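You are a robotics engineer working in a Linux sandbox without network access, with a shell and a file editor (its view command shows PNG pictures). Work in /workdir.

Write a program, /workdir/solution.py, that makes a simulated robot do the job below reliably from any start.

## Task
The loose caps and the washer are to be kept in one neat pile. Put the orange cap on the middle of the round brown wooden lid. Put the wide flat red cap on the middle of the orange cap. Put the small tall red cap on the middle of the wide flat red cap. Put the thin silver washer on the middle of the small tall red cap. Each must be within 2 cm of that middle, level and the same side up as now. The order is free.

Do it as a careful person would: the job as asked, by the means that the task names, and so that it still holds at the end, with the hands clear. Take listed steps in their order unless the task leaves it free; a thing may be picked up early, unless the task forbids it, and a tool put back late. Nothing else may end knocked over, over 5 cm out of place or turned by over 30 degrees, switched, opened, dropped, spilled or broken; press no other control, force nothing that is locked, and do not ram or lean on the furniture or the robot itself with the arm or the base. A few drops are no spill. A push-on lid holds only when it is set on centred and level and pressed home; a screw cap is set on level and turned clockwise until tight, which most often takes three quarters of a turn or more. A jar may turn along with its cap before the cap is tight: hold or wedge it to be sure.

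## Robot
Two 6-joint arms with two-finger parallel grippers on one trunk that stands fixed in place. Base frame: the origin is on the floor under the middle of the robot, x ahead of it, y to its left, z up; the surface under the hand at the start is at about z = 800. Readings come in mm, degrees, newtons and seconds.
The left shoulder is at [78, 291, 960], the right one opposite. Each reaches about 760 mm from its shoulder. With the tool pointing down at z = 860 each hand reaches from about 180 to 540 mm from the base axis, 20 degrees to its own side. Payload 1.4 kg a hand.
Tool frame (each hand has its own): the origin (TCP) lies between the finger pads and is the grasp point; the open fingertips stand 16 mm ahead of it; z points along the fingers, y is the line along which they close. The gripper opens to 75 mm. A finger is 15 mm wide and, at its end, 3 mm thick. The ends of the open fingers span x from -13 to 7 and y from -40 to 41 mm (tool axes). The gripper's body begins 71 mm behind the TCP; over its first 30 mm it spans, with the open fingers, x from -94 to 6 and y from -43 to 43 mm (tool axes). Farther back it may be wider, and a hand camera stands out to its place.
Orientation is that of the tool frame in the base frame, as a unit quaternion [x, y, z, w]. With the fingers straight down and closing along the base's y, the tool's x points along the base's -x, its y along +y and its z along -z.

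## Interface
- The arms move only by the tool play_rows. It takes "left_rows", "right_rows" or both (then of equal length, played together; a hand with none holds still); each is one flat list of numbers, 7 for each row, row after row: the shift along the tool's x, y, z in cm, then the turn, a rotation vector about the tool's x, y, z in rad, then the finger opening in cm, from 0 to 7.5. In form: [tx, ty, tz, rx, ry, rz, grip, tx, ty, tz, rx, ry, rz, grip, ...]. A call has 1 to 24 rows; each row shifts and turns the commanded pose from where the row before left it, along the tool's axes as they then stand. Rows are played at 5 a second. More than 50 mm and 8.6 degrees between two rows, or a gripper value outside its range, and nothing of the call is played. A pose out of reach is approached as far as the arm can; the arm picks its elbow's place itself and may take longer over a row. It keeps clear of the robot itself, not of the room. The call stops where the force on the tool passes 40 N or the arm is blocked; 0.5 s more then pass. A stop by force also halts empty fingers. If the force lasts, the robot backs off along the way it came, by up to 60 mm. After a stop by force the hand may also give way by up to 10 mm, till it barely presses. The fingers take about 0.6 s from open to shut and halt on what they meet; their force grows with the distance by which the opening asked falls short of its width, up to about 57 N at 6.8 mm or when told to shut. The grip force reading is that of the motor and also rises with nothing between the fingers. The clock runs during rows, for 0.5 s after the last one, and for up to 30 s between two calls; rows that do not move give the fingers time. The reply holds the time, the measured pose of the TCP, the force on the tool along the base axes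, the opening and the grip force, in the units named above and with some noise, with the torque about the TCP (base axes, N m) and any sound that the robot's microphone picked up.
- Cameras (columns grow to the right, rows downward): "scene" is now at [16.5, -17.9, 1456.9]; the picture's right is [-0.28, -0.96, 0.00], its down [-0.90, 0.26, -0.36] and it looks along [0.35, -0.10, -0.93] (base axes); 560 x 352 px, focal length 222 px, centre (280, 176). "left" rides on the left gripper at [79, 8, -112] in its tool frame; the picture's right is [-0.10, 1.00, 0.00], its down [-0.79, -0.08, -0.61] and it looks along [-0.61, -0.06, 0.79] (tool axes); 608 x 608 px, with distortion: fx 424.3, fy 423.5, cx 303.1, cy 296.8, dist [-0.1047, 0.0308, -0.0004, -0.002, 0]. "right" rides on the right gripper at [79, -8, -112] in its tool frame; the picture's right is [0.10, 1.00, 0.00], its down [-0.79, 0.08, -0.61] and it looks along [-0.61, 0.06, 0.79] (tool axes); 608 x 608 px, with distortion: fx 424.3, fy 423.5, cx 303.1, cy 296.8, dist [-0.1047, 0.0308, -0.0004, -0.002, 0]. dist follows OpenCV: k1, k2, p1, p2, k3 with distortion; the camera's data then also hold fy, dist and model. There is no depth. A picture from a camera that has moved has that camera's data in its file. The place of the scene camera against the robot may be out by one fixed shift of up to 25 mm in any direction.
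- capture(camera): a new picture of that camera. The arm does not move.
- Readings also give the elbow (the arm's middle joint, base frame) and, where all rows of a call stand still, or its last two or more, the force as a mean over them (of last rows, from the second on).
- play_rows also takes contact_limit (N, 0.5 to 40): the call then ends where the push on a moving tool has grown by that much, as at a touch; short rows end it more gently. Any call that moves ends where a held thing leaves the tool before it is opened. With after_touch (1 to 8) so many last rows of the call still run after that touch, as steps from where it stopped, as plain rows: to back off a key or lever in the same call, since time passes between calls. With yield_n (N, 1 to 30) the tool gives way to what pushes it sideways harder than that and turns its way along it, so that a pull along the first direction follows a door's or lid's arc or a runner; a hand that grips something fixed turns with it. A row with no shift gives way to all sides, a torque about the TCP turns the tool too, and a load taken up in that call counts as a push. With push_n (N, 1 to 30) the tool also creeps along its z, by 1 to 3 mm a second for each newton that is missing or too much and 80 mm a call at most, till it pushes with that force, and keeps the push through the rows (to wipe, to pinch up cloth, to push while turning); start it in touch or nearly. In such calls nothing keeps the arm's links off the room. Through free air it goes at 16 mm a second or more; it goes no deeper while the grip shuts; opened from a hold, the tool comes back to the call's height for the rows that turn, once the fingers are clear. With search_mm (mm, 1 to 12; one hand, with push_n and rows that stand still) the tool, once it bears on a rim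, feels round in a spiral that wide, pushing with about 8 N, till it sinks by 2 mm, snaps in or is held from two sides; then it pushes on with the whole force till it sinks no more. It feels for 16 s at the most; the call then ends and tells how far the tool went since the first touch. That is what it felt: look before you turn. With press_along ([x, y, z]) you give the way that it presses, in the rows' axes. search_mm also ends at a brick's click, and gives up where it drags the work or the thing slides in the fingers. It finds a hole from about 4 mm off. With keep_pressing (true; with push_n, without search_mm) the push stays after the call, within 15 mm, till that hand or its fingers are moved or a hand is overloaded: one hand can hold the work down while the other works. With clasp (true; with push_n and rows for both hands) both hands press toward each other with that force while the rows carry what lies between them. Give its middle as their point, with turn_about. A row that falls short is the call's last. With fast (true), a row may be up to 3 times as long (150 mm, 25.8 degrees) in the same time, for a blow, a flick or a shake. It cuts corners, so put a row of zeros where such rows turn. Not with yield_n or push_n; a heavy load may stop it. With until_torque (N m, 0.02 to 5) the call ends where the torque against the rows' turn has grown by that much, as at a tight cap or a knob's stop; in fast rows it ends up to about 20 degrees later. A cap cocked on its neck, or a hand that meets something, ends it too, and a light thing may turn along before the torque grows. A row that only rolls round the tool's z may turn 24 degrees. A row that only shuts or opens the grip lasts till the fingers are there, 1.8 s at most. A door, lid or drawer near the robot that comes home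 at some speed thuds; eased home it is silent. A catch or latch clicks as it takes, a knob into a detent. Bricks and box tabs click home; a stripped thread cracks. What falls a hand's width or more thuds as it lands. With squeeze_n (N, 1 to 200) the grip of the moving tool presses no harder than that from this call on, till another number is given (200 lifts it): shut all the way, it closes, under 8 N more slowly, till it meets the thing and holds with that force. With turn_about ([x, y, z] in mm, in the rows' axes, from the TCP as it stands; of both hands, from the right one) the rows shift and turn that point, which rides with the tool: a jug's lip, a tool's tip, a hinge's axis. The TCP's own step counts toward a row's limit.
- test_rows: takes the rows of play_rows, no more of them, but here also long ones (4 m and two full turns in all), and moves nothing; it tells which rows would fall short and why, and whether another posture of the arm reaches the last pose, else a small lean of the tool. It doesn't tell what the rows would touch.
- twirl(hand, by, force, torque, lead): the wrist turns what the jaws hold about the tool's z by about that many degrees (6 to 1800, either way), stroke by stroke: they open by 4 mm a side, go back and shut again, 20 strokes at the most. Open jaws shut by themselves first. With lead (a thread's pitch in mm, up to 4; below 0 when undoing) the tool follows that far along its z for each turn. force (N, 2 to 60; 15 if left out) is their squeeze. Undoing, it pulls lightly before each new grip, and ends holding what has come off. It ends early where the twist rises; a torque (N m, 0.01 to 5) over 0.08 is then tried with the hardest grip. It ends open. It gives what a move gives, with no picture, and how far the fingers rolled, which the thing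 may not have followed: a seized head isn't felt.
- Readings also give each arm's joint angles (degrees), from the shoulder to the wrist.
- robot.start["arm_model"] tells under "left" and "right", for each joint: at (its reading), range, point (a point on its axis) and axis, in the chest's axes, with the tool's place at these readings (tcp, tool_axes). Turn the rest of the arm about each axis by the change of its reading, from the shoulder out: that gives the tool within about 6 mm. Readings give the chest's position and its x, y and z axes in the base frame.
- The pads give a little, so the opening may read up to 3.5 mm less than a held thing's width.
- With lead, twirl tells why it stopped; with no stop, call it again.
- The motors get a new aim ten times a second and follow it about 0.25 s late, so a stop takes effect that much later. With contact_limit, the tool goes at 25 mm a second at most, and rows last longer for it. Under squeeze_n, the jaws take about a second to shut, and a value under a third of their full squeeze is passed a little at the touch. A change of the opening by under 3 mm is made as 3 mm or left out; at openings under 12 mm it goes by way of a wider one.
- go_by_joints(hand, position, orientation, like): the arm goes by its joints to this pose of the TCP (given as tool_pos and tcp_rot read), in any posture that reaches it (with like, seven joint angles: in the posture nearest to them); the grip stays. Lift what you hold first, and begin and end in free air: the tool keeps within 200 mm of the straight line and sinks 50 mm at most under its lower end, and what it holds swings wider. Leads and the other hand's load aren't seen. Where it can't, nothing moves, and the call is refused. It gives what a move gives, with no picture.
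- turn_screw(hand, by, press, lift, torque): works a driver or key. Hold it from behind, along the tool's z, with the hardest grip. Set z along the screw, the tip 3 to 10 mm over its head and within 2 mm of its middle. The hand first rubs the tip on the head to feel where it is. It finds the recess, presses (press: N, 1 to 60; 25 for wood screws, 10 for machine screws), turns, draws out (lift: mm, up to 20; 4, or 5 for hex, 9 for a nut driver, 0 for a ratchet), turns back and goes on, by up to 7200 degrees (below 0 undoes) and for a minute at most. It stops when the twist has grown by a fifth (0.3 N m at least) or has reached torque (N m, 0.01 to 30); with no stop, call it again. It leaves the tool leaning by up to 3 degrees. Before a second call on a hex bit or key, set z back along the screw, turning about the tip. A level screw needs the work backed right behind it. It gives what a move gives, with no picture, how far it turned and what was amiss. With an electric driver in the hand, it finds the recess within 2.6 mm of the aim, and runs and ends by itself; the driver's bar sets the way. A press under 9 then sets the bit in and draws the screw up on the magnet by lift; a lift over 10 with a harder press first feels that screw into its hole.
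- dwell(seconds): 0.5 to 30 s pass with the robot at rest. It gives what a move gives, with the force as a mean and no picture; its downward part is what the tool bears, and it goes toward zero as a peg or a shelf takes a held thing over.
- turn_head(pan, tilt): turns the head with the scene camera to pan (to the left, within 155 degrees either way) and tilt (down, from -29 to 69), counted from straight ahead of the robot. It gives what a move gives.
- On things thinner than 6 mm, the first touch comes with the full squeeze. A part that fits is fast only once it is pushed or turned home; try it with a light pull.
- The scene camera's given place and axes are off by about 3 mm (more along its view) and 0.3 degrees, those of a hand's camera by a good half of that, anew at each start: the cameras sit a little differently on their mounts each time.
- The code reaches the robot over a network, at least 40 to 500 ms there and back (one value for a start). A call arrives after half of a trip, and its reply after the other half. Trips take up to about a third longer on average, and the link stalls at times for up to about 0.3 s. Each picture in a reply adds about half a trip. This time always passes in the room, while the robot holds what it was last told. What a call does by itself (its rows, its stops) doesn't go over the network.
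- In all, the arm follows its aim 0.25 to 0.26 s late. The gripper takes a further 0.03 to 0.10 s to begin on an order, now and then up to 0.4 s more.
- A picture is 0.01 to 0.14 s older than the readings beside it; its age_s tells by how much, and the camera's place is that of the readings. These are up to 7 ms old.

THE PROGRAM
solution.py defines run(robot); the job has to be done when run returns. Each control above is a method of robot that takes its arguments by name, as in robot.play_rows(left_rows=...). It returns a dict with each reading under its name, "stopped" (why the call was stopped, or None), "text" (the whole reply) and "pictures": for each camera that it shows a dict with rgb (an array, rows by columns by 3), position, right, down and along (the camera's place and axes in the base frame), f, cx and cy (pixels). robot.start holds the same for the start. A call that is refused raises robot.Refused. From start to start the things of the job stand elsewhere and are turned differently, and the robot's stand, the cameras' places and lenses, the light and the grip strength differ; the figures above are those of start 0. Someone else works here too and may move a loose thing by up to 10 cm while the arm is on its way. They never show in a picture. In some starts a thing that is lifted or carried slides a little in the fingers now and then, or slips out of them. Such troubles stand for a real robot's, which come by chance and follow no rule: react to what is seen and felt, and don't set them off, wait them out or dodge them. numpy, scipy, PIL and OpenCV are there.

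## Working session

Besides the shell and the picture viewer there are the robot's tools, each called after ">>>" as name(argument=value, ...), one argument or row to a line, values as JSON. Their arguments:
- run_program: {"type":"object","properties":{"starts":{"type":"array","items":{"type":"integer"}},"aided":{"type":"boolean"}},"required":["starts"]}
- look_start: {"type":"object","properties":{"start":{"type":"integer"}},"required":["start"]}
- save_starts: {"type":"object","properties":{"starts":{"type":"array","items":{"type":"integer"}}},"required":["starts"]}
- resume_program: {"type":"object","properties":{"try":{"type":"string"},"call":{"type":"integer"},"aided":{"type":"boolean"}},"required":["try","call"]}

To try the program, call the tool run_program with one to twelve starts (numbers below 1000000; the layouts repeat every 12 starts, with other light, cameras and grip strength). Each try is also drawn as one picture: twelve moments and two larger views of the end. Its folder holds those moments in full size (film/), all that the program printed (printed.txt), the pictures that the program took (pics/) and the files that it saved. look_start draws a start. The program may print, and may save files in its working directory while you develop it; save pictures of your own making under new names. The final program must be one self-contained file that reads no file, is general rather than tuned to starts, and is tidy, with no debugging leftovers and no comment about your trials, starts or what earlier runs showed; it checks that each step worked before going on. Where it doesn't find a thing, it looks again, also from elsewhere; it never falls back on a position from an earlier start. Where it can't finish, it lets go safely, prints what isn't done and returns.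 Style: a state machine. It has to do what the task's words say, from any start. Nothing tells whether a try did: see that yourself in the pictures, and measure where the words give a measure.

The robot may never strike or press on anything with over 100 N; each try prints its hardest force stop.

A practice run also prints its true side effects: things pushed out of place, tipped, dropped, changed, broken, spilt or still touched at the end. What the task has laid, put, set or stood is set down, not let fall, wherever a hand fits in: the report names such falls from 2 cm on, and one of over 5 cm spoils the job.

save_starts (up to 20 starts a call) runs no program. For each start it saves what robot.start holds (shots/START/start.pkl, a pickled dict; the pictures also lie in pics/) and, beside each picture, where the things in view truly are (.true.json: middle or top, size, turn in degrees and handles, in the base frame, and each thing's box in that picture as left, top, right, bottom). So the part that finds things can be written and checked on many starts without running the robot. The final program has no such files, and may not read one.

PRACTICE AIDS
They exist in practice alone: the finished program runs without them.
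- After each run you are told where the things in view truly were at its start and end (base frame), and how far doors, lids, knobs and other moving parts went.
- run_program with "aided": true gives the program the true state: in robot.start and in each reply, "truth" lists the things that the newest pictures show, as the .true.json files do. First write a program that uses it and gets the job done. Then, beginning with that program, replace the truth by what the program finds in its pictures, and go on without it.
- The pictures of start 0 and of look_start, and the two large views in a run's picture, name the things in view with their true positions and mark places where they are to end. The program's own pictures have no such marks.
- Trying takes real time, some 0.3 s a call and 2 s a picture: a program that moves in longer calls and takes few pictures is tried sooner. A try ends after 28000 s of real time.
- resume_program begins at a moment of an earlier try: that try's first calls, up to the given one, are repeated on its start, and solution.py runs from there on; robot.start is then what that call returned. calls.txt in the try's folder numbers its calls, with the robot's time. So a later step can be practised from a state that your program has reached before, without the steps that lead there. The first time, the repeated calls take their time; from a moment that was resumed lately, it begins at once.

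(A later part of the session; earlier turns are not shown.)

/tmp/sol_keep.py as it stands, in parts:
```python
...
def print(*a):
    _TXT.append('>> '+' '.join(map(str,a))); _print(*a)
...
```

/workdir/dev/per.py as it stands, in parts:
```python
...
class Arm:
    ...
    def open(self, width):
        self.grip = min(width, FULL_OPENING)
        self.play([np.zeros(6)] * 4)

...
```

```bash
cd /workdir; sed -n 900,1323p solution.py
```

```text
    # ---- looking

    def cover(self, view, thing):
        """The pixels in which other things may hide a thing's outline or blend with it."""
        covered = np.zeros(view.hidden.shape, bool)
        for colour in {LID: ("orange", "red"), ORANGE: ("red",)}.get(thing, ()):
            covered |= grow(view.signals[colour] > 0.5, 3)
        bodies = [surface(other, foot) for other, foot in self.places.items()
                  if other is not thing and other.colour == thing.colour]
        if thing is TALL and WASHER in self.laid and WASHER in self.places:
            covered |= view.shadow([surface(WASHER, self.places[WASHER])], pad=1)
        if self.load is not None and thing is not self.thing:
            bodies.append(surface(self.thing, view.tool_pos + view.tool_rot @ self.load))
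        return covered | view.shadow(bodies)

    def sight_stack(self, view, thing, reach):
        """Measures the stack to which a thing belongs; returns the parts that were seen."""
        stack = self.stack(thing)
        for anchor in (ORANGE, LID) if stack[:2] == (LID, ORANGE) else stack[:1]:
            foot = locate(view, anchor, self.places[anchor], reach, self.cover(view, anchor))
            if foot is not None:
                break
        else:
            return set()
        self.put_at(anchor, foot)
        seen = {anchor}
        for part in reversed(stack):
            if part is anchor:
                continue
            foot = locate(view, part, self.places[part], 24, self.cover(view, part), 1.5)
            if foot is None and part is TALL and WASHER in seen:    # little shows of red on red
                guess = np.r_[self.places[WASHER][:2], self.places[TALL][2]]
                sighting = fit(view, TALL, guess, (8, 8, 1.5), self.cover(view, TALL), span=8)
                foot = sighting.foot if sighting.good else None
            if foot is not None:
                self.places[part] = foot
                seen.add(part)
        return seen

    def sight_load(self, view):
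        """Measures where the held thing now sits in the fingers."""
        sighting = fit(view, self.thing, view.tool_pos + view.tool_rot @ self.gripped, (4, 1.5, 4),
                       self.cover(view, self.thing), level_axes(view.tool_rot), span=8, slack=self.thing.give)
        if sighting.good:
            self.load = (sighting.foot - view.tool_pos) @ view.tool_rot

    def find(self, view, thing, near, reach):
        """Looks for a thing on each wider thing nearby and on the bench; tells whether it was found."""
        bearers = [other for other in PILE[:PILE.index(thing)][::-1]
                   if other in self.places and apart(self.places[other], near) < reach + other.radius]
        for bottom in {self.stack(bearer)[0] for bearer in bearers}:
            self.sight_stack(view, bottom, 45)
        for bearer in (*bearers, None):
            if bearer is None:
                foot = locate(view, thing, np.r_[near[:2], BENCH_Z], reach)
            else:
                foot = locate(view, thing, self.top_of(bearer), bearer.radius, self.cover(view, thing), 2.0)
            if foot is not None:
                is_laid = bearer is BASE.get(thing, thing) and (thing is WASHER or thing in self.laid)
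                self.laid.discard(thing)
                self.put_at(thing, foot)
                if is_laid:
                    self.laid.add(thing)
                return True
        return False

    # ---- moving about

    def travel(self, pos, rot):
        """Moves the working arm straight across, over whatever stands in the way; a load is kept low."""
        arm = self.arm
        share = np.linspace(0, 1, 25)[:, None]
        positions = arm.pos + share * (pos - arm.pos)
        rots = turn(share * turn_between(arm.rot, rot)) @ arm.rot
        if self.load is None:
            hanging, spread, clear, speed = 18, 10, 45, 170
            positions[:, 2] = positions[:, 2].clip(BENCH_Z + 70 + hanging)
        else:
            hanging, spread, clear, speed = -(arm.rot @ self.load)[2], self.thing.radius, 30, 120
            positions[:, 2] = max(BENCH_Z + 32 + hanging, positions[:, 2].min())
        lift = np.zeros(len(positions))
        for other, foot in self.places.items():
            beside, above, radii = hand_gaps(positions, rots, arm.width, other, foot)
            lift = np.maximum(lift, (clear + radii - above - (beside - radii - 45).clip(0)).max(axis=1))
            beside = apart(positions, foot) - other.radius - spread
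            above = positions[:, 2] - hanging - self.top_of(other)[2]
            lift = np.maximum(lift, clear - above - (beside - 45).clip(0))
        positions[:, 2] += lift
        arm.follow([*zip(positions, rots), (pos, rot)], speed)

    def look_at(self, point, distance, aside=0):
        """A picture of a point from about so far in front of the fingers, and so many degrees aside."""
        def lookout(rot):
            return [point + rot @ (28, 0, -distance)]

        costs, rots = rate_attitudes(self.arm, lookout, FULL_OPENING, point, self.obstacles(point[2]))
        costs += np.abs(LEANS - 20)[:, None] + 0.4 * np.abs(YAW_OFFSETS - aside)
        rot = rots[np.unravel_index(costs.argmin(), costs.shape)]
        self.arm.grip = FULL_OPENING
        self.travel(*lookout(rot), rot)
        return self.arm.look()

    def park(self, arm):
        """Takes an empty hand out of the head camera's sight and the other hand's way."""
        pos = np.array([250, 430 * arm.sign, BENCH_Z + 200])
        if np.linalg.norm(arm.pos - pos) > 30:
            self.arm, arm.grip = arm, FULL_OPENING
            self.travel(pos, attitude(25 * arm.sign, 15))

    def use(self, arm):
        for other in self.arms:
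            if other is not arm:
                self.park(other)
        self.arm = arm

    def set_down_points(self, rot):
        landmark = self.goal() if self.mark is None else self.top_of(self.mark)
        return place_points(self.thing, self.goal(), rot, landmark)

    def rate_set_down(self, arm):
        goal = self.goal()
        return rate_attitudes(arm, self.set_down_points, self.thing.opening, goal, self.obstacles(goal[2]))

    def plan(self, arms):
        """Settles on the attitude that serves best to pick the thing up and to set it down.

        Returns the arm for it, or None if none of them can do both.
        """
        thing, foot, options = self.thing, self.places[self.thing], []
        for arm in arms:
            pick, rots = rate_attitudes(arm, partial(pick_points, thing, foot, sign=arm.sign),
                                        thing.opening, foot, self.obstacles(foot[2]))
            place, _ = self.rate_set_down(arm)
            if not self.hops(foot):
                place = place.min(axis=1, keepdims=True)
            cost = pick + place + LEANS[:, None] * (2.0 if thing is WASHER else 1.0)
            best = np.unravel_index(cost.argmin(), cost.shape)
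            options.append((cost[best], arm, best[0], rots[best]))
        cost, arm, lean, rot = min(options, key=lambda option: option[0])
        if np.isinf(cost):
            return None
        self.lean, self.rot = lean, rot
        return arm

    def check_hold(self):
        if not self.arm.holds(self.thing):
            raise Mishap("it slipped out of the fingers")

    def let_go(self):
        """Opens the fingers from around the thing that they have set down, and rises clear."""
        thing, arm = self.thing, self.arm
        self.load = None
        if not thing.tip_height:
            arm.rise(1.5)
        arm.open(2 * thing.radius + 12)
        arm.rise(thing.height - thing.tip_height + 20)

    def put_away(self):
        """Sets down whatever is held on a free spot, or else where the hand is."""
        if self.load is None:
            return
        self.forget(self.thing)
        with suppress(*self.troubles):
            self.travel(self.free_spot(self.origin) + 20 * UP - self.rot @ self.load, self.rot)
        with suppress(*self.troubles):
            self.arm.feel_down(BENCH_Z, press=2.0)
        self.places[self.thing] = self.arm.pos + self.arm.rot @ self.load
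        with suppress(*self.troubles):
            self.let_go()

    # ---- states

    def survey(self):
        for arm in self.arms:
            self.park(arm)
        self.robot.turn_head(pan=0, tilt=60)
        view = View(self.robot.capture(camera="scene")["pictures"]["scene"]).balance()
        leads = [(score, thing, foot) for thing in PILE if thing not in self.laid
                 for foot, score in candidates(view, thing, WORK_MIDDLE, WORK_REACH,
                                               self.cover(view, LID) if thing is LID else None)
                 if score > (0.75 if thing is WASHER else 0.57)]
        found = {}
        for _, thing, foot in sorted(leads, key=lambda lead: -lead[0]):
            refuted = sum(apart(foot, place) < 30 for place in self.false_leads[thing]) > 1
            taken = any(other.colour == thing.colour and apart(foot, found[other]) < 20 for other in found)
            if not (thing in found or refuted or taken):
                found[thing] = foot
                self.put_at(thing, foot)
        known = view.shadow([surface(*item) for item in self.places.items()], pad=6)
        self.clutter = find_clutter(view, known)
        self.checked.clear()
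        return State.CHOOSE

    def search(self):
        thing = self.thing
        last_seen = (self.false_leads[thing] or [WORK_MIDDLE])[-1]
        spots = bench_grid(WORK_MIDDLE, (140, 350), 140).reshape(-1, 3)
        for spot in spots[apart(spots, last_seen).argsort()]:
            self.use(self.arms[0] if spot[1] > 0 else self.arms[1])
            if self.find(self.look_at(spot, 200), thing, spot, 130):
                return State.CHOOSE
        self.false_leads[thing].clear()
        return State.SURVEY

    def choose(self):
        for thing in PILE:
            top = self.stack(thing)[-1]
            if thing in self.laid - self.checked and top not in self.abandoned:
                self.thing = top
                return State.INSPECT
        waiting = [thing for thing in ORDER
                   if not self.is_done(thing) and not {thing, BASE[thing]} & self.abandoned]
        if not waiting:
            return State.FINISH
        thing = waiting[0]
        for self.thing in (BASE[thing], thing):
            if self.thing not in self.places:
                return State.SEARCH

        self.aim_on_base(thing)
        in_the_way = [rider for rider in self.riders(thing) if rider is not WASHER]
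        if in_the_way:
            self.aim_at_bench(in_the_way[-1], self.places[thing])
        elif thing is WASHER and on_bench(self.places[WASHER]):
            self.aim_beside(TALL, WASHER)
            way = apart(self.places[TALL], self.places[WASHER])
            if on_bench(self.places[TALL]) and way < np.linalg.norm(self.offset) + 25:
                self.aim_on_base(WASHER)
        return State.FINISH if self.thing in self.abandoned else State.APPROACH

    def approach(self):
        thing, expected = self.thing, self.places[self.thing]
        arm = self.plan(self.arms)
        if arm is None:
            self.aim_at_bench(thing, WORK_MIDDLE)
            arm = self.plan(self.arms)
        if arm is None:
            self.lose_track("no hand can take it where it seems to be")
            return State.SEARCH
        self.use(arm)
        arm.grip = thing.opening
        side = arm.sign * (-1) ** len(self.false_leads[thing])
        self.travel(pick_points(thing, expected, self.rot, side)[0], self.rot)
        far_view = arm.look()
        was_laid = thing in self.laid
        if not self.find(far_view, thing, expected, 130):
            self.lose_track("it is not where it was")
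            return State.SURVEY
        foot = self.places[thing]
        if apart(foot, expected) > 45 or was_laid != (thing in self.laid):
            self.checked -= {thing, *self.riders(thing)}
            return State.CHOOSE

        arm.follow([(pick_points(thing, foot, self.rot, arm.sign)[1], self.rot)])
        view = arm.look()
        arm.learn_tilt(far_view, view, np.r_[foot[:2], min(foot[2], BENCH_Z + 8)])
        foot = locate(view, thing, foot, 20, self.cover(view, thing))
        if foot is None:
            return State.APPROACH
        self.put_at(thing, foot)
        if self.hops(foot):
            self.sight_stack(view, self.mark, 45) or self.sight_stack(far_view, self.mark, 45)
        self.plan([arm])
        return State.GRASP

    def grasp(self):
        thing, arm, rot = self.thing, self.arm, self.rot
        foot = self.places[thing]
        tip_height = thing.tip_height if on_bench(foot) else 0.4 * thing.height
        for _ in range(5):
            arm.follow([(pick_points(thing, foot, rot, arm.sign)[2], rot)], speed=80)
            view = arm.look()
            foot = locate(view, thing, foot, 15, self.cover(view, thing))
            if foot is None:
                arm.rise(30)
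                return State.APPROACH
            self.put_at(thing, foot)
            if arm.is_over(grip_point(foot, rot, tip_height)):
                break

        if thing.height > 18:
            arm.lower(grip_point(foot, rot, thing.height - 10), rot)
        if tip_height > 4:
            arm.lower(grip_point(foot, rot, tip_height), rot)
        else:
            level = grip_point(foot, rot, 0)
            arm.follow([(level + 9 * UP, rot)], speed=50)
            if not arm.feel_down(level[2] - 14, press=6.0) or arm.pos[2] > level[2] + 11:
                raise Mishap("the fingers did not meet the bench where it should be")
            foot = foot + (arm.pos[2] - level[2]) * UP
            if thing.tip_height:
                arm.rise(thing.tip_height)
        if apart(arm.pos, grip_point(foot, rot, tip_height)) > 5:
            raise Mishap("the fingers did not get around it")

        arm.shut(thing.squeeze)
        if not arm.holds(thing):
            raise Mishap(f"the fingers shut to {arm.width:.0f} mm")
        self.origin = foot
        self.load = self.gripped = (foot - arm.pos) @ arm.rot * (1, 0, 1)
        self.laid.discard(thing)
        for part in self.stack(thing):
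            del self.places[part]
        arm.rise(thing.hover + 3)
        self.check_hold()
        self.sight_load(arm.look())
        return State.CARRY

    def carry(self):
        arm, goal = self.arm, self.goal()
        if self.hops(self.origin):
            self.places[TALL][2] = self.origin[2]
            arm.rise((self.goal() - arm.pos - arm.rot @ self.load)[2] + self.thing.hover)
            return State.SET_DOWN
        costs, rots = self.rate_set_down(arm)
        if np.isinf(costs[self.lean].min()):
            raise Mishap("its goal is out of reach")
        self.rot = rots[self.lean, costs[self.lean].argmin()]
        lookout = self.set_down_points(self.rot)[0]
        for shift in ((0, 0, 0), (20, 35 * arm.sign, 10), (20, -35 * arm.sign, 10)):
            self.travel(lookout + level_axes(self.rot) @ shift, self.rot)
            self.check_hold()
            view = arm.look()
            self.sight_load(view)
            if self.mark is None or self.mark in self.sight_stack(view, self.mark, 130):
                break
        else:
            raise Mishap(f"the {self.mark.name} is not in sight")
        if apart(self.goal(), goal) < 45:
            return State.SET_DOWN
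        if not self.goes_on_base():
            self.aim_beside(self.thing, self.mark)
        return State.CARRY

    def set_down(self):
        thing, arm, rot = self.thing, self.arm, self.rot
        for _ in range(5):
            arm.follow([(self.goal() + thing.hover * UP - rot @ self.load, rot)], speed=80)
            self.check_hold()
            view = arm.look()
            self.sight_load(view)
            if self.goes_on_base() and not self.sight_stack(view, self.mark, 30):
                raise Mishap(f"the {self.mark.name} is not in sight")
            down = self.goal() - arm.rot @ self.load
            if arm.is_over(down):
                break
        arm.follow([(down + 4 * UP, rot)], speed=50)
        touched = arm.feel_down(down[2] - 12, press=2.0)
        self.check_hold()
        if not touched or arm.pos[2] > down[2] + 9 or apart(arm.pos, down) > 5:
            raise Mishap("it did not come to rest where it should")

        self.places[thing] = np.r_[(arm.pos + arm.rot @ self.load)[:2], self.goal()[2]]
        for rider in self.riders(thing):
            self.places[rider] = self.top_of(BASE[rider])
        if self.goes_on_base():
            self.laid.add(thing)
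        self.checked -= set(self.stack(thing))
        self.let_go()
        return State.SURVEY if self.mark is None else State.CHOOSE

    def inspect(self):
        top, stack = self.thing, self.stack(self.thing)
        self.use(self.nearer_arm(self.places[top]))
        seen = set()
        for aside in (0, 30, -30):
            seen |= self.sight_stack(self.look_at(self.top_of(top), 69, aside), top, 60)
            if seen == set(stack):
                break
        if top in seen:
            self.checked |= set(stack)
            return State.CHOOSE
        missing = stack[1 + max((stack.index(part) for part in seen), default=-1)]
        print(f"{missing.name}: it is not where it was put")
        self.forget(missing)
        return State.SURVEY

    def nearer_arm(self, point):
        """The arm that is at a point already, or else the one on its side."""
        if apart(self.arm.pos, point) < 100:
            return self.arm
        return self.arms[0] if point[1] > 0 else self.arms[1]

    def recover(self):
        thing, arm = self.thing, self.arm
        if arm.target is not None:
            arm.unlucky.append(arm.target)
        if self.load is not None and arm.holds(thing):
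            with suppress(*self.troubles):
                arm.rise(thing.hover)
            self.aim_at_bench(thing, self.origin)
            return State.CARRY
        if self.load is not None:
            self.fallen |= {thing, *self.riders(thing)}
            self.forget(thing)
            self.places[thing] = np.r_[(arm.pos + arm.rot @ self.load)[:2], BENCH_Z]
            self.load = None
        with suppress(*self.troubles):
            arm.open(thing.opening)
            arm.withdraw(40)
        return State.SURVEY

    def give_up(self):
        print(f"{self.thing.name}: giving up")
        self.abandoned.add(self.thing)
        self.put_away()
        return State.SURVEY

    def finish(self):
        self.put_away()
        for arm in self.arms:
            with suppress(*self.troubles):
                self.park(arm)
        for thing, base in BASE.items():
            if self.is_done(thing) and thing in self.checked:
                print(f"The {thing.name} is on the {base.name}, {self.off_centre(thing):.0f} mm off centre.")
            else:
                print(f"Not done: the {thing.name} is not on the middle of the {base.name}.")
            if thing in self.fallen:
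                print(f"The {thing.name} fell on the way, and may have turned over.")


def run(robot):
    Job(robot).run()
```

>>> run_program(
  starts=[120000,130009,140006,150003,160012,170009,180006,190003,200016,210009,220006,230003],
  aided=false,
)

```text
start 120000: the program ran to its end; ended at 216 s after 149 calls; force stops 0; side effects: none; picture: runs/029_start120000/film.png
truly, at the start (base frame, mm): lid middle [500.0, -50.0, 823.0], turned -90.0 degrees; wooden lid middle [315.0, 65.0, 819.0], turned 80.0 degrees; tin cap middle [440.0, 200.0, 806.0], turned -90.0 degrees; lid middle [480.0, 90.0, 811.0], turned -90.0 degrees; washer middle [342.0, -246.0, 801.0], turned 25.0 degrees; brake pad middle [538.0, -355.0, 806.0], turned -120.0 degrees; screwdriver middle [581.0, -216.0, 810.0], turned 150.0 degrees; oily cotton waste middle [639.0, 273.0, 819.0]; flake of brake lining middle [548.0, 395.0, 801.0], turned -82.0 degrees; flanged cup middle [711.0, -65.0, 905.0], turned -82.0 degrees; brake pad middle [665.0, -328.0, 806.0], turned 173.0 degrees
truly, at the end (base frame, mm): lid middle [314.0, 66.0, 861.0], turned -67.0 degrees; wooden lid middle [315.0, 65.0, 819.0], turned 80.0 degrees; tin cap middle [313.0, 66.0, 889.0], turned -120.0 degrees; lid middle [315.0, 70.0, 906.0], turned -22.0 degrees; washer middle [315.0, 71.0, 919.0], turned 59.0 degrees; brake pad middle [538.0, -355.0, 806.0], turned -120.0 degrees; wire brush middle [515.0, -550.0, 820.0], turned -86.0 degrees; degreaser spray trigger middle [527.0, -716.0, 1025.0], turned to -0.0 degrees (shut 0.0, open 20.0); pale cotton waste middle [616.0, 474.0, 825.0]; nut middle [614.0, -565.0, 818.0], turned -50.0 degrees; degreaser spray middle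 [540.0, -750.0, 935.0], turned -70.0 degrees
truly, parts that move: degreaser spray trigger turns from 0 (shut) to 20 (open) degrees: -0 at the start, -0 to -0 on the way, -0 at the end
The orange cap is on the wooden lid, 1 mm off centre.
The wide flat red cap is on the orange cap, 2 mm off centre.
The small tall red cap is on the wide flat red cap, 5 mm off centre.
The washer is on the small tall red cap, 2 mm off centre.

start 130009: the program ran to its end; ended at 243 s after 159 calls; force stops 0; side effects: none; picture: runs/029_start130009/film.png
truly, at the start (base frame, mm): lid middle [500.0, -100.0, 823.0], turned -90.0 degrees; wooden lid middle [302.0, -151.0, 819.0], turned 26.0 degrees; tin cap middle [440.0, 150.0, 806.0], turned -90.0 degrees; lid middle [480.0, 40.0, 811.0], turned -90.0 degrees; washer middle [416.0, -89.0, 801.0], turned -38.0 degrees; brake pad middle [538.0, -405.0, 806.0], turned -120.0 degrees; screwdriver middle [581.0, -266.0, 810.0], turned 150.0 degrees; flanged cup middle [711.0, -115.0, 905.0], turned -82.0 degrees; flake of brake lining middle [548.0, 345.0, 801.0], turned -82.0 degrees; oily cotton waste middle [639.0, 223.0, 819.0]
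truly, at the end (base frame, mm): lid middle [299.0, -154.0, 861.0], turned -65.0 degrees; wooden lid middle [302.0, -151.0, 819.0], turned 26.0 degrees; tin cap middle [298.0, -152.0, 889.0], turned -131.0 degrees; lid middle [299.0, -150.0, 906.0], turned -80.0 degrees; washer middle [297.0, -151.0, 919.0], turned -16.0 degrees; brake pad middle [538.0, -405.0, 806.0], turned -120.0 degrees; wire brush middle [515.0, -600.0, 820.0], turned -86.0 degrees; pale cotton waste middle [616.0, 424.0, 825.0]; degreaser spray trigger middle [527.0, -766.0, 1025.0], turned to -0.0 degrees (shut 0.0, open 20.0); screwdriver middle [581.0, -266.0, 810.0], turned 150.0 degrees
truly, parts that move: degreaser spray trigger turns from 0 (shut) to 20 (open) degrees: -0 at the start, -0 to -0 on the way, -0 at the end
The orange cap is on the wooden lid, 3 mm off centre.
The wide flat red cap is on the orange cap, 3 mm off centre.
The small tall red cap is on the wide flat red cap, 3 mm off centre.
The washer is on the small tall red cap, 4 mm off centre.

start 140006: the program ran to its end; ended at 256 s after 152 calls; force stops 0; side effects: none; picture: runs/029_start140006/film.png
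truly, at the start (base frame, mm): lid middle [550.0, -50.0, 823.0], turned -90.0 degrees; wooden lid middle [321.0, 28.0, 819.0], turned -18.0 degrees; tin cap middle [490.0, 200.0, 806.0], turned -90.0 degrees; lid middle [530.0, 90.0, 811.0], turned -90.0 degrees; washer middle [343.0, -148.0, 801.0], turned 19.0 degrees; oily cotton waste middle [689.0, 273.0, 819.0]
truly, at the end (base frame, mm): lid middle [319.0, 26.0, 861.0], turned -69.0 degrees; wooden lid middle [321.0, 28.0, 819.0], turned -18.0 degrees; tin cap middle [317.0, 26.0, 889.0], turned -137.0 degrees; lid middle [319.0, 29.0, 906.0], turned -177.0 degrees; washer middle [317.0, 29.0, 919.0], turned -41.0 degrees; brake pad middle [588.0, -355.0, 806.0], turned -120.0 degrees; wire brush middle [565.0, -550.0, 820.0], turned -86.0 degrees; pale cotton waste middle [666.0, 474.0, 825.0]
The orange cap is on the wooden lid, 2 mm off centre.
The wide flat red cap is on the orange cap, 1 mm off centre.
The small tall red cap is on the wide flat red cap, 5 mm off centre.
The washer is on the small tall red cap, 4 mm off centre.

start 150003: the program ran to its end; ended at 201 s after 147 calls; force stops 0; side effects: none; picture: runs/029_start150003/film.png
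truly, at the start (base frame, mm): lid middle [500.0, -100.0, 823.0], turned -90.0 degrees; wooden lid middle [283.0, 82.0, 819.0], turned -180.0 degrees; tin cap middle [440.0, 150.0, 806.0], turned -90.0 degrees; lid middle [480.0, 40.0, 811.0], turned -90.0 degrees; washer middle [408.0, -226.0, 801.0], turned 158.0 degrees; brake pad middle [538.0, -405.0, 806.0], turned -120.0 degrees; wire brush middle [515.0, -600.0, 820.0], turned -86.0 degrees; flake of brake lining middle [548.0, 345.0, 801.0], turned -82.0 degrees; oily cotton waste middle [639.0, 223.0, 819.0]; nut middle [614.0, -615.0, 818.0], turned -50.0 degrees; degreaser spray middle [540.0, -800.0, 935.0], turned -70.0 degrees
truly, at the end (base frame, mm): lid middle [282.0, 82.0, 861.0], turned -41.0 degrees; wooden lid middle [283.0, 82.0, 819.0], turned -180.0 degrees; tin cap middle [281.0, 84.0, 889.0], turned -112.0 degrees; lid middle [281.0, 85.0, 906.0], turned -68.0 degrees; washer middle [280.0, 85.0, 919.0], turned -164.0 degrees; brake pad middle [538.0, -405.0, 806.0], turned -120.0 degrees; wire brush middle [515.0, -600.0, 820.0], turned -86.0 degrees; pale cotton waste middle [616.0, 424.0, 825.0]; screwdriver middle [581.0, -266.0, 810.0], turned 150.0 degrees; nut middle [614.0, -615.0, 818.0], turned -50.0 degrees
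The orange cap is on the wooden lid, 1 mm off centre.
The wide flat red cap is on the orange cap, 3 mm off centre.
The small tall red cap is on the wide flat red cap, 1 mm off centre.
The washer is on the small tall red cap, 4 mm off centre.

start 160012: the program ran to its end; ended at 285 s after 161 calls; force stops 0; side effects: none; picture: runs/029_start160012/film.png
truly, at the start (base frame, mm): lid middle [500.0, -100.0, 823.0], turned -90.0 degrees; wooden lid middle [275.0, 54.0, 819.0], turned -9.0 degrees; tin cap middle [440.0, 150.0, 806.0], turned -90.0 degrees; lid middle [480.0, 40.0, 811.0], turned -90.0 degrees; washer middle [338.0, -183.0, 801.0], turned 42.0 degrees; flake of brake lining middle [548.0, 345.0, 801.0], turned -82.0 degrees; oily cotton waste middle [639.0, 223.0, 819.0]; brake pad middle [538.0, -405.0, 806.0], turned -120.0 degrees; screwdriver middle [581.0, -266.0, 810.0], turned 150.0 degrees; flanged cup middle [711.0, -115.0, 905.0], turned -82.0 degrees; valve body middle [711.0, -115.0, 841.0], turned -70.0 degrees
truly, at the end (base frame, mm): lid middle [272.0, 52.0, 861.0], turned -55.0 degrees; wooden lid middle [275.0, 54.0, 819.0], turned -9.0 degrees; tin cap middle [272.0, 53.0, 889.0], turned -118.0 degrees; lid middle [272.0, 55.0, 906.0], turned -67.0 degrees; washer middle [270.0, 56.0, 919.0], turned 73.0 degrees; brake pad middle [538.0, -405.0, 806.0], turned -120.0 degrees; wire brush middle [515.0, -600.0, 820.0], turned -86.0 degrees; pale cotton waste middle [616.0, 424.0, 825.0]; screwdriver middle [581.0, -266.0, 810.0], turned 150.0 degrees; nut middle [614.0, -615.0, 818.0], turned -50.0 degrees
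truly, parts that move: degreaser spray trigger turns from 0 (shut) to 20 (open) degrees: -0 at the start, -0 to -0 on the way, -0 at the end
The orange cap is on the wooden lid, 3 mm off centre.
The wide flat red cap is on the orange cap, 3 mm off centre.
The small tall red cap is on the wide flat red cap, 3 mm off centre.
The washer is on the small tall red cap, 3 mm off centre.

start 170009: the program ran to its end; ended at 211 s after 150 calls; force stops 0; side effects: none; picture: runs/029_start170009/film.png
truly, at the start (base frame, mm): lid middle [500.0, -150.0, 823.0], turned -90.0 degrees; wooden lid middle [295.0, 62.0, 819.0], turned -13.0 degrees; tin cap middle [440.0, 100.0, 806.0], turned -90.0 degrees; lid middle [480.0, -10.0, 811.0], turned -90.0 degrees; washer middle [399.0, -189.0, 801.0], turned 32.0 degrees; brake pad middle [538.0, -455.0, 806.0], turned -120.0 degrees; screwdriver middle [581.0, -316.0, 810.0], turned 150.0 degrees; flanged cup middle [711.0, -165.0, 905.0], turned -82.0 degrees; oily cotton waste middle [639.0, 173.0, 819.0]; valve body middle [710.0, -165.0, 841.0], turned -70.0 degrees; brake pad middle [665.0, -428.0, 806.0], turned 173.0 degrees
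truly, at the end (base frame, mm): lid middle [294.0, 61.0, 861.0], turned -51.0 degrees; wooden lid middle [295.0, 62.0, 819.0], turned -13.0 degrees; tin cap middle [291.0, 63.0, 889.0], turned -107.0 degrees; lid middle [290.0, 64.0, 906.0], turned -70.0 degrees; washer middle [290.0, 64.0, 919.0], turned 61.0 degrees; brake pad middle [538.0, -455.0, 806.0], turned -120.0 degrees; wire brush middle [515.0, -650.0, 820.0], turned -86.0 degrees; pale cotton waste middle [616.0, 374.0, 825.0]; screwdriver middle [581.0, -316.0, 810.0], turned 150.0 degrees
The orange cap is on the wooden lid, 1 mm off centre.
The wide flat red cap is on the orange cap, 3 mm off centre.
The small tall red cap is on the wide flat red cap, 2 mm off centre.
The washer is on the small tall red cap, 2 mm off centre.

start 180006: the program ran to its end; ended at 209 s after 150 calls; force stops 0; side effects: none; picture: runs/029_start180006/film.png
truly, at the start (base frame, mm): lid middle [500.0, -150.0, 823.0], turned -90.0 degrees; wooden lid middle [307.0, -19.0, 819.0], turned -47.0 degrees; tin cap middle [440.0, 100.0, 806.0], turned -90.0 degrees; lid middle [480.0, -10.0, 811.0], turned -90.0 degrees; washer middle [274.0, -252.0, 801.0], turned 147.0 degrees; brake pad middle [538.0, -455.0, 806.0], turned -120.0 degrees; screwdriver middle [581.0, -316.0, 810.0], turned 150.0 degrees; flanged cup middle [711.0, -165.0, 905.0], turned -82.0 degrees; valve body middle [710.0, -165.0, 841.0], turned -70.0 degrees; flake of brake lining middle [548.0, 295.0, 801.0], turned -82.0 degrees; oily cotton waste middle [639.0, 173.0, 819.0]; brake pad middle [665.0, -428.0, 806.0], turned 173.0 degrees
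truly, at the end (base frame, mm): lid middle [305.0, -20.0, 861.0], turned -62.0 degrees; wooden lid middle [307.0, -19.0, 819.0], turned -47.0 degrees; tin cap middle [303.0, -19.0, 889.0], turned -128.0 degrees; lid middle [302.0, -19.0, 906.0], turned 88.0 degrees; washer middle [304.0, -19.0, 919.0], turned -94.0 degrees; brake pad middle [538.0, -455.0, 806.0], turned -120.0 degrees; wire brush middle [515.0, -650.0, 820.0], turned -86.0 degrees; pale cotton waste middle [616.0, 374.0, 825.0]; screwdriver middle [581.0, -316.0, 810.0], turned 150.0 degrees
The orange cap is on the wooden lid, 2 mm off centre.
The wide flat red cap is on the orange cap, 3 mm off centre.
The small tall red cap is on the wide flat red cap, 1 mm off centre.
The washer is on the small tall red cap, 1 mm off centre.

start 190003: the program ran to its end; ended at 226 s after 158 calls; force stops 0; side effects: none; picture: runs/029_start190003/film.png
truly, at the start (base frame, mm): lid middle [500.0, -150.0, 823.0], turned -90.0 degrees; wooden lid middle [262.0, -96.0, 819.0], turned -99.0 degrees; tin cap middle [440.0, 100.0, 806.0], turned -90.0 degrees; lid middle [480.0, -10.0, 811.0], turned -90.0 degrees; washer middle [417.0, -152.0, 801.0], turned 103.0 degrees; brake pad middle [538.0, -455.0, 806.0], turned -120.0 degrees; wire brush middle [515.0, -650.0, 820.0], turned -86.0 degrees; oily cotton waste middle [639.0, 173.0, 819.0]
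truly, at the end (base frame, mm): lid middle [257.0, -97.0, 861.0], turned 26.0 degrees; wooden lid middle [262.0, -96.0, 819.0], turned -99.0 degrees; tin cap middle [255.0, -94.0, 889.0], turned -124.0 degrees; lid middle [256.0, -90.0, 906.0], turned -8.0 degrees; washer middle [257.0, -92.0, 919.0], turned -171.0 degrees; brake pad middle [538.0, -455.0, 806.0], turned -120.0 degrees; wire brush middle [515.0, -650.0, 820.0], turned -86.0 degrees; pale cotton waste middle [616.0, 374.0, 825.0]; screwdriver middle [581.0, -316.0, 810.0], turned 150.0 degrees
The orange cap is on the wooden lid, 6 mm off centre.
The wide flat red cap is on the orange cap, 5 mm off centre.
The small tall red cap is on the wide flat red cap, 6 mm off centre.
The washer is on the small tall red cap, 5 mm off centre.

start 200016: the program ran to its end; ended at 244 s after 145 calls; force stops 0; side effects: none; picture: runs/029_start200016/film.png
truly, at the start (base frame, mm): lid middle [500.0, -50.0, 823.0], turned -90.0 degrees; wooden lid middle [315.0, 65.0, 819.0], turned 80.0 degrees; tin cap middle [440.0, 200.0, 806.0], turned -90.0 degrees; lid middle [480.0, 90.0, 811.0], turned -90.0 degrees; washer middle [342.0, -246.0, 801.0], turned 25.0 degrees; brake pad middle [538.0, -355.0, 806.0], turned -120.0 degrees; screwdriver middle [581.0, -216.0, 810.0], turned 150.0 degrees; flake of brake lining middle [548.0, 395.0, 801.0], turned -82.0 degrees; oily cotton waste middle [639.0, 273.0, 819.0]; flanged cup middle [711.0, -65.0, 905.0], turned -82.0 degrees; brake pad middle [665.0, -328.0, 806.0], turned 173.0 degrees
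truly, at the end (base frame, mm): lid middle [314.0, 64.0, 861.0], turned -66.0 degrees; wooden lid middle [315.0, 65.0, 819.0], turned 80.0 degrees; tin cap middle [312.0, 63.0, 889.0], turned -118.0 degrees; lid middle [312.0, 64.0, 906.0], turned -21.0 degrees; washer middle [313.0, 64.0, 919.0], turned 58.0 degrees; brake pad middle [538.0, -355.0, 806.0], turned -120.0 degrees; wire brush middle [515.0, -550.0, 820.0], turned -86.0 degrees; pale cotton waste middle [616.0, 474.0, 825.0]; nut middle [614.0, -565.0, 818.0], turned -50.0 degrees; degreaser spray middle [540.0, -750.0, 935.0], turned -70.0 degrees
truly, parts that move: degreaser spray trigger turns from 0 (shut) to 20 (open) degrees: -0 at the start, -0 to -0 on the way, -0 at the end
The orange cap is on the wooden lid, 1 mm off centre.
The wide flat red cap is on the orange cap, 1 mm off centre.
The small tall red cap is on the wide flat red cap, 2 mm off centre.
The washer is on the small tall red cap, 3 mm off centre.

start 210009: the program ran to its end; ended at 224 s after 154 calls; force stops 0; side effects: none; picture: runs/029_start210009/film.png
truly, at the start (base frame, mm): lid middle [500.0, -150.0, 823.0], turned -90.0 degrees; wooden lid middle [345.0, -74.0, 819.0], turned 38.0 degrees; tin cap middle [440.0, 100.0, 806.0], turned -90.0 degrees; lid middle [480.0, -10.0, 811.0], turned -90.0 degrees; washer middle [258.0, -219.0, 801.0], turned -96.0 degrees; plaster chip middle [576.0, 249.0, 802.0], turned -60.0 degrees; flake of brake lining middle [548.0, 295.0, 801.0], turned -82.0 degrees; oily cotton waste middle [639.0, 173.0, 819.0]; brake pad middle [538.0, -455.0, 806.0], turned -120.0 degrees; screwdriver middle [581.0, -316.0, 810.0], turned 150.0 degrees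; flanged cup middle [711.0, -165.0, 905.0], turned -82.0 degrees
truly, at the end (base frame, mm): lid middle [344.0, -75.0, 861.0], turned -68.0 degrees; wooden lid middle [345.0, -74.0, 819.0], turned 38.0 degrees; tin cap middle [343.0, -74.0, 889.0], turned -113.0 degrees; lid middle [344.0, -72.0, 906.0], turned -80.0 degrees; washer middle [343.0, -74.0, 919.0], turned -76.0 degrees; brake pad middle [538.0, -455.0, 806.0], turned -120.0 degrees; pale cotton waste middle [616.0, 374.0, 825.0]; wire brush middle [515.0, -650.0, 820.0], turned -86.0 degrees; screwdriver middle [581.0, -316.0, 810.0], turned 150.0 degrees
washer: the way there is out of reach
The orange cap is on the wooden lid, 1 mm off centre.
The wide flat red cap is on the orange cap, 2 mm off centre.
The small tall red cap is on the wide flat red cap, 3 mm off centre.
The washer is on the small tall red cap, 4 mm off centre.

start 220006: the program ran to its end; ended at 205 s after 150 calls; force stops 0; side effects: none; picture: runs/029_start220006/film.png
truly, at the start (base frame, mm): lid middle [550.0, -50.0, 823.0], turned -90.0 degrees; wooden lid middle [326.0, 50.0, 819.0], turned 132.0 degrees; tin cap middle [490.0, 200.0, 806.0], turned -90.0 degrees; lid middle [530.0, 90.0, 811.0], turned -90.0 degrees; washer middle [482.0, -170.0, 801.0], turned -89.0 degrees
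truly, at the end (base frame, mm): lid middle [322.0, 45.0, 861.0], turned -48.0 degrees; wooden lid middle [326.0, 50.0, 819.0], turned 132.0 degrees; tin cap middle [319.0, 47.0, 889.0], turned -122.0 degrees; lid middle [316.0, 48.0, 906.0], turned -69.0 degrees; washer middle [317.0, 51.0, 919.0], turned -67.0 degrees; wire brush middle [565.0, -550.0, 820.0], turned -86.0 degrees; brake pad middle [588.0, -355.0, 806.0], turned -120.0 degrees
The orange cap is on the wooden lid, 6 mm off centre.
The wide flat red cap is on the orange cap, 4 mm off centre.
The small tall red cap is on the wide flat red cap, 4 mm off centre.
The washer is on the small tall red cap, 2 mm off centre.

start 230003: the program ran to its end; ended at 313 s after 187 calls; force stops 0; side effects: none; picture: runs/029_start230003/film.png
truly, at the start (base frame, mm): lid middle [550.0, -100.0, 823.0], turned -90.0 degrees; wooden lid middle [387.0, -4.0, 819.0], turned 81.0 degrees; tin cap middle [490.0, 150.0, 806.0], turned -90.0 degrees; lid middle [530.0, 40.0, 811.0], turned -90.0 degrees; washer middle [373.0, -253.0, 801.0], turned 17.0 degrees; plaster chip middle [626.0, 299.0, 802.0], turned -60.0 degrees; brake pad middle [588.0, -405.0, 806.0], turned -120.0 degrees; oily cotton waste middle [689.0, 223.0, 819.0]
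truly, at the end (base frame, mm): lid middle [385.0, -4.0, 861.0], turned -71.0 degrees; wooden lid middle [387.0, -4.0, 819.0], turned 81.0 degrees; tin cap middle [383.0, -5.0, 889.0], turned -114.0 degrees; lid middle [385.0, -2.0, 906.0], turned -63.0 degrees; washer middle [384.0, -2.0, 919.0], turned 51.0 degrees; brake pad middle [588.0, -405.0, 806.0], turned -120.0 degrees; wire brush middle [565.0, -600.0, 820.0], turned -86.0 degrees
The orange cap is on the wooden lid, 1 mm off centre.
The wide flat red cap is on the orange cap, 0 mm off centre.
The small tall red cap is on the wide flat red cap, 5 mm off centre.
The washer is on the small tall red cap, 4 mm off centre.
```

View /workdir/runs/029_start210009/film.png

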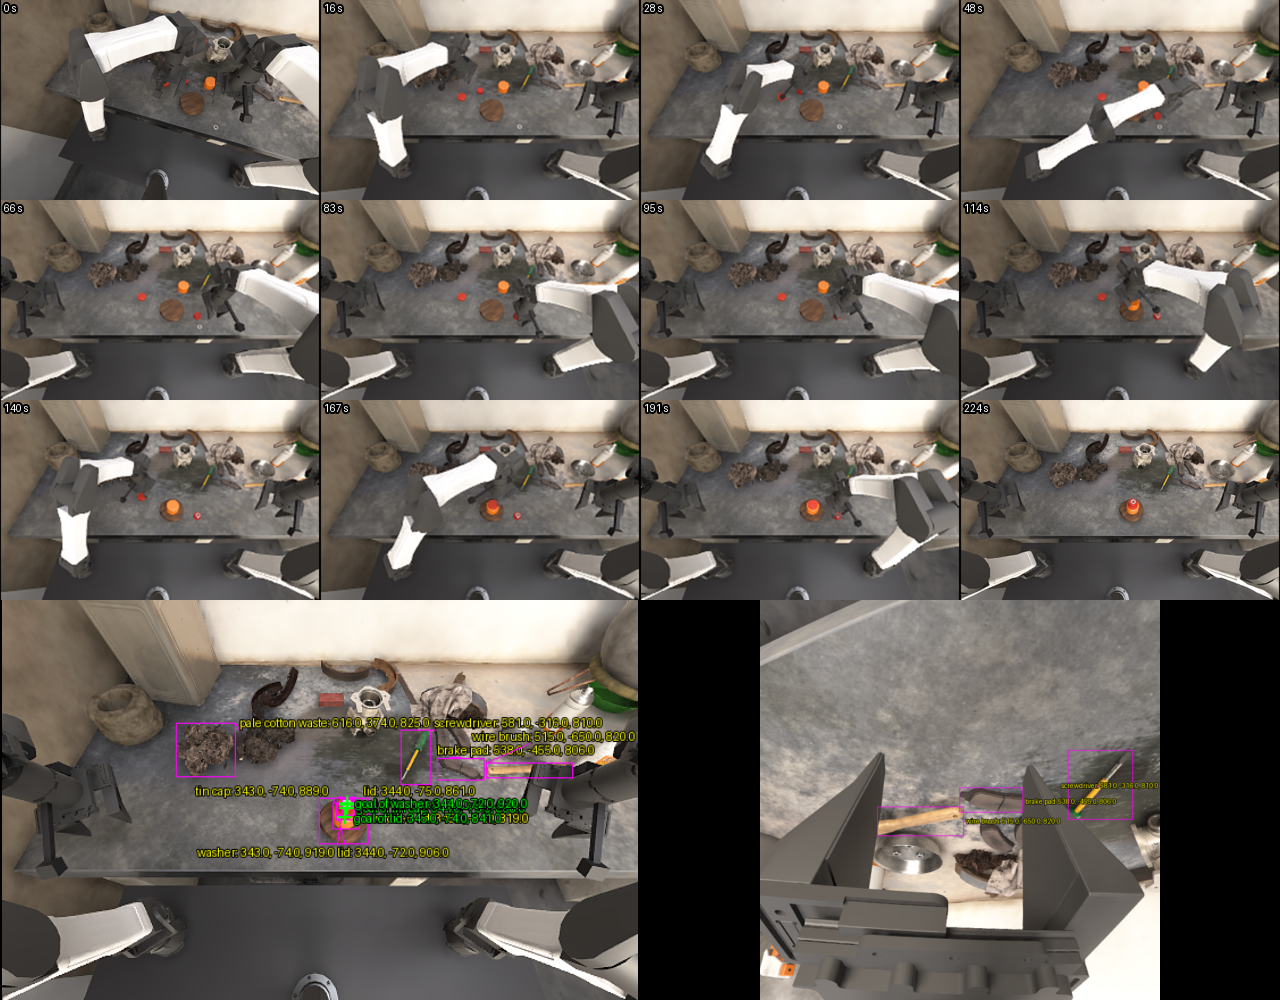

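View /workdir/runs/029_start230003/film.png

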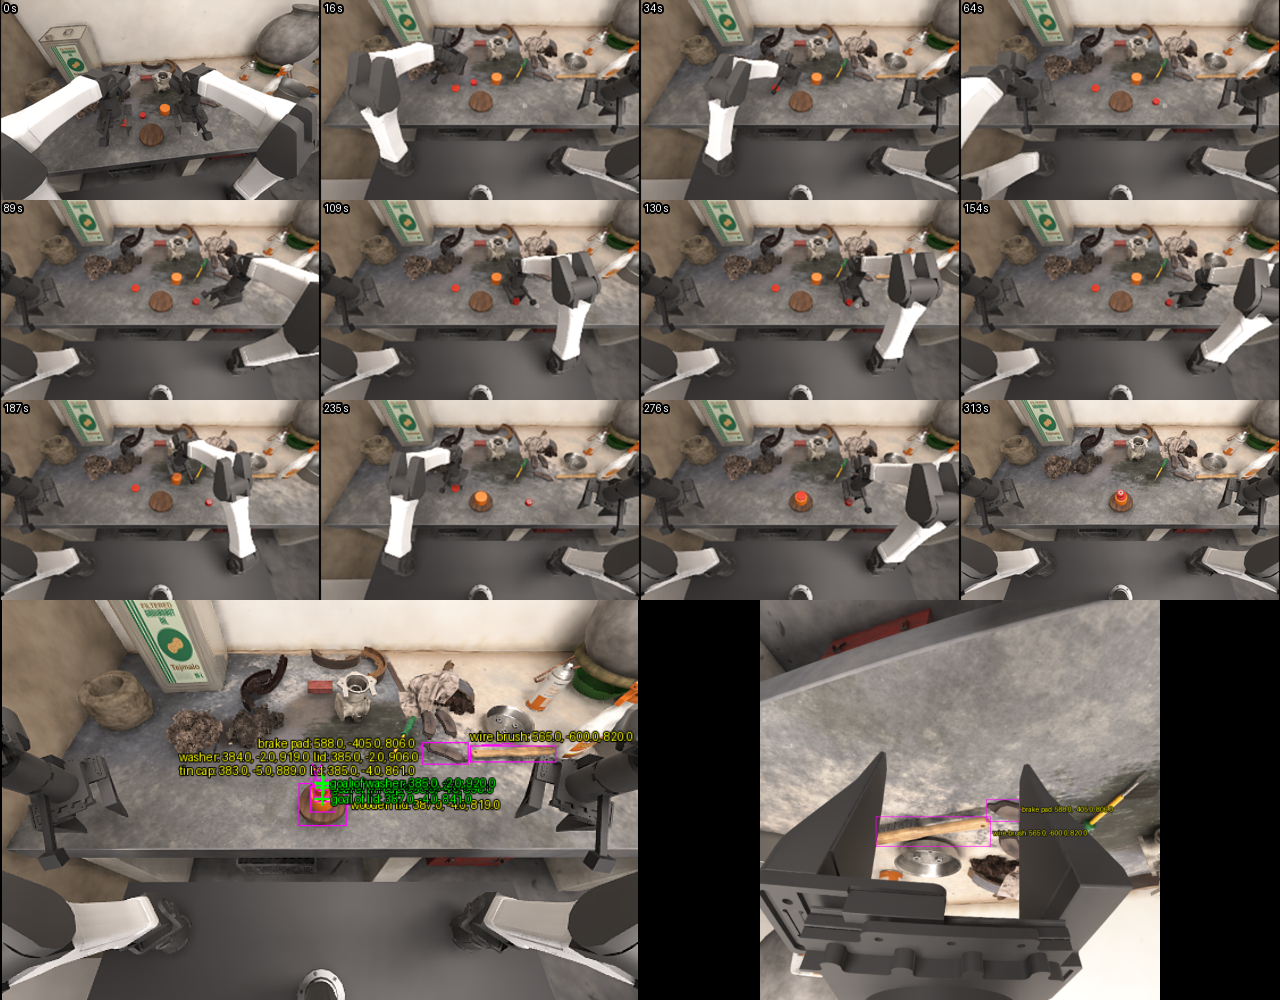

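```bash
cd /workdir; ls runs/029_start210009; cut -c1-170 runs/029_start210009/calls.txt | sed -n 1,70p; python3 - <<'E'
import numpy as np
d={120000:[(315,65),(314,66),(313,66),(315,70),(315,71)],130009:[(302,-151),(299,-154),(298,-152),(299,-150),(297,-151)],140006:[(321,28),(319,26),(317,26),(319,29),(317,29)],150003:[(283,82),(282,82),(281,84),(281,85),(280,85)],160012:[(275,54),(272,52),(272,53),(272,55),(270,56)],170009:[(295,62),(294,61),(291,63),(290,64),(290,64)],180006:[(307,-19),(305,-20),(303,-19),(302,-19),(304,-19)],190003:[(262,-96),(257,-97),(255,-94),(256,-90),(257,-92)],200016:[(315,65),(314,64),(312,63),(312,64),(313,64)],210009:[(345,-74),(344,-75),(343,-74),(344,-72),(343,-74)],220006:[(326,50),(322,45),(319,47),(316,48),(317,51)],230003:[(387,-4),(385,-4),(383,-5),(385,-2),(384,-2)]}
for k,v in d.items(): print(k,np.linalg.norm(np.diff(np.array(v,float),axis=0),axis=1).round(1))
E
md5sum solution.py
```

```text
calls.txt
film
film.png
pics
printed.txt
solution.py
1 4.5 s play_rows
2 7.8 s play_rows
3 9.1 s turn_head
4 9.2 s capture
5 16.1 s play_rows
6 16.3 s capture
7 18.3 s play_rows
8 18.4 s capture
9 20.8 s play_rows
10 20.9 s capture
11 22.4 s play_rows
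12 23.3 s play_rows
13 24.2 s play_rows
14 25.1 s play_rows
15 26.0 s play_rows
16 26.8 s play_rows
17 27.7 s play_rows
18 30.8 s play_rows
19 31.9 s play_rows
20 32.0 s capture
21 37.8 s play_rows
22 38.0 s capture
23 40.4 s play_rows
24 40.5 s capture
25 41.5 s play_rows
26 41.7 s capture
27 43.0 s play_rows
28 43.9 s play_rows
29 44.7 s play_rows
30 46.4 s play_rows
31 48.1 s play_rows
32 50.3 s play_rows
33 52.1 s play_rows
34 57.6 s play_rows
35 60.0 s play_rows
36 61.1 s turn_head
37 61.2 s capture
38 66.3 s play_rows
39 66.5 s capture
40 68.4 s play_rows
41 68.5 s capture
42 70.7 s play_rows
43 70.8 s capture
44 71.9 s play_rows
45 72.8 s play_rows
46 73.6 s play_rows
47 74.5 s play_rows
48 75.4 s play_rows
49 76.3 s play_rows
50 77.2 s play_rows
51 80.4 s play_rows
52 81.5 s play_rows
53 81.7 s capture
54 82.9 s play_rows
55 84.8 s play_rows
56 85.0 s capture
57 86.4 s play_rows
58 87.3 s play_rows
59 88.2 s play_rows
60 89.0 s play_rows
61 89.9 s play_rows
62 91.5 s play_rows
63 92.8 s play_rows
64 94.6 s play_rows
65 94.7 s capture
66 98.5 s play_rows
67 98.7 s capture
68 100.4 s play_rows
69 100.5 s capture
70 103.1 s play_rows
120000 [1.4 1.  4.5 1. ]
130009 [4.2 2.2 2.2 2.2]
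140006 [2.8 2.  3.6 2. ]
150003 [1.  2.2 1.  1. ]
160012 [3.6 1.  2.  2.2]
170009 [1.4 3.6 1.4 0. ]
180006 [2.2 2.2 1.  2. ]
190003 [5.1 3.6 4.1 2.2]
200016 [1.4 2.2 1.  1. ]
210009 [1.4 1.4 2.2 2.2]
220006 [6.4 3.6 3.2 3.2]
230003 [2.  2.2 3.6 1. ]
8dcf4c66a2f24179cbf9b6c4be28be85  solution.py
```

```bash
cd /workdir/runs/029_start230003; ls pics | grep png | head -40; cat printed.txt; python3 - <<'E'
import glob
from PIL import Image, ImageDraw
fs=sorted(glob.glob('pics/*.png'))[:24]
W=Image.new('RGB',(6*304,4*304))
for i,f in enumerate(fs):
    im=Image.open(f).convert('RGB'); im.thumbnail((304,304)); ImageDraw.Draw(im).text((3,3),f[5:],fill=(255,255,0)); W.paste(im,((i%6)*304,(i//6)*304))
W.save('/tmp/m230003.png')
E
```

```text
000_left.png
000_right.png
000_scene.png
005_scene.png
008_left.png
010_left.png
013_left.png
026_left.png
030_left.png
032_left.png
035_left.png
051_right.png
053_right.png
057_right.png
062_right.png
064_right.png
067_right.png
079_right.png
081_right.png
084_right.png
095_right.png
097_right.png
099_right.png
109_right.png
112_right.png
114_right.png
126_right.png
128_right.png
130_right.png
133_right.png
138_right.png
141_right.png
143_right.png
152_right.png
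156_left.png
158_left.png
160_left.png
162_left.png
172_left.png
174_left.png
The orange cap is on the wooden lid, 1 mm off centre.
The wide flat red cap is on the orange cap, 0 mm off centre.
The small tall red cap is on the wide flat red cap, 5 mm off centre.
The washer is on the small tall red cap, 4 mm off centre.
```

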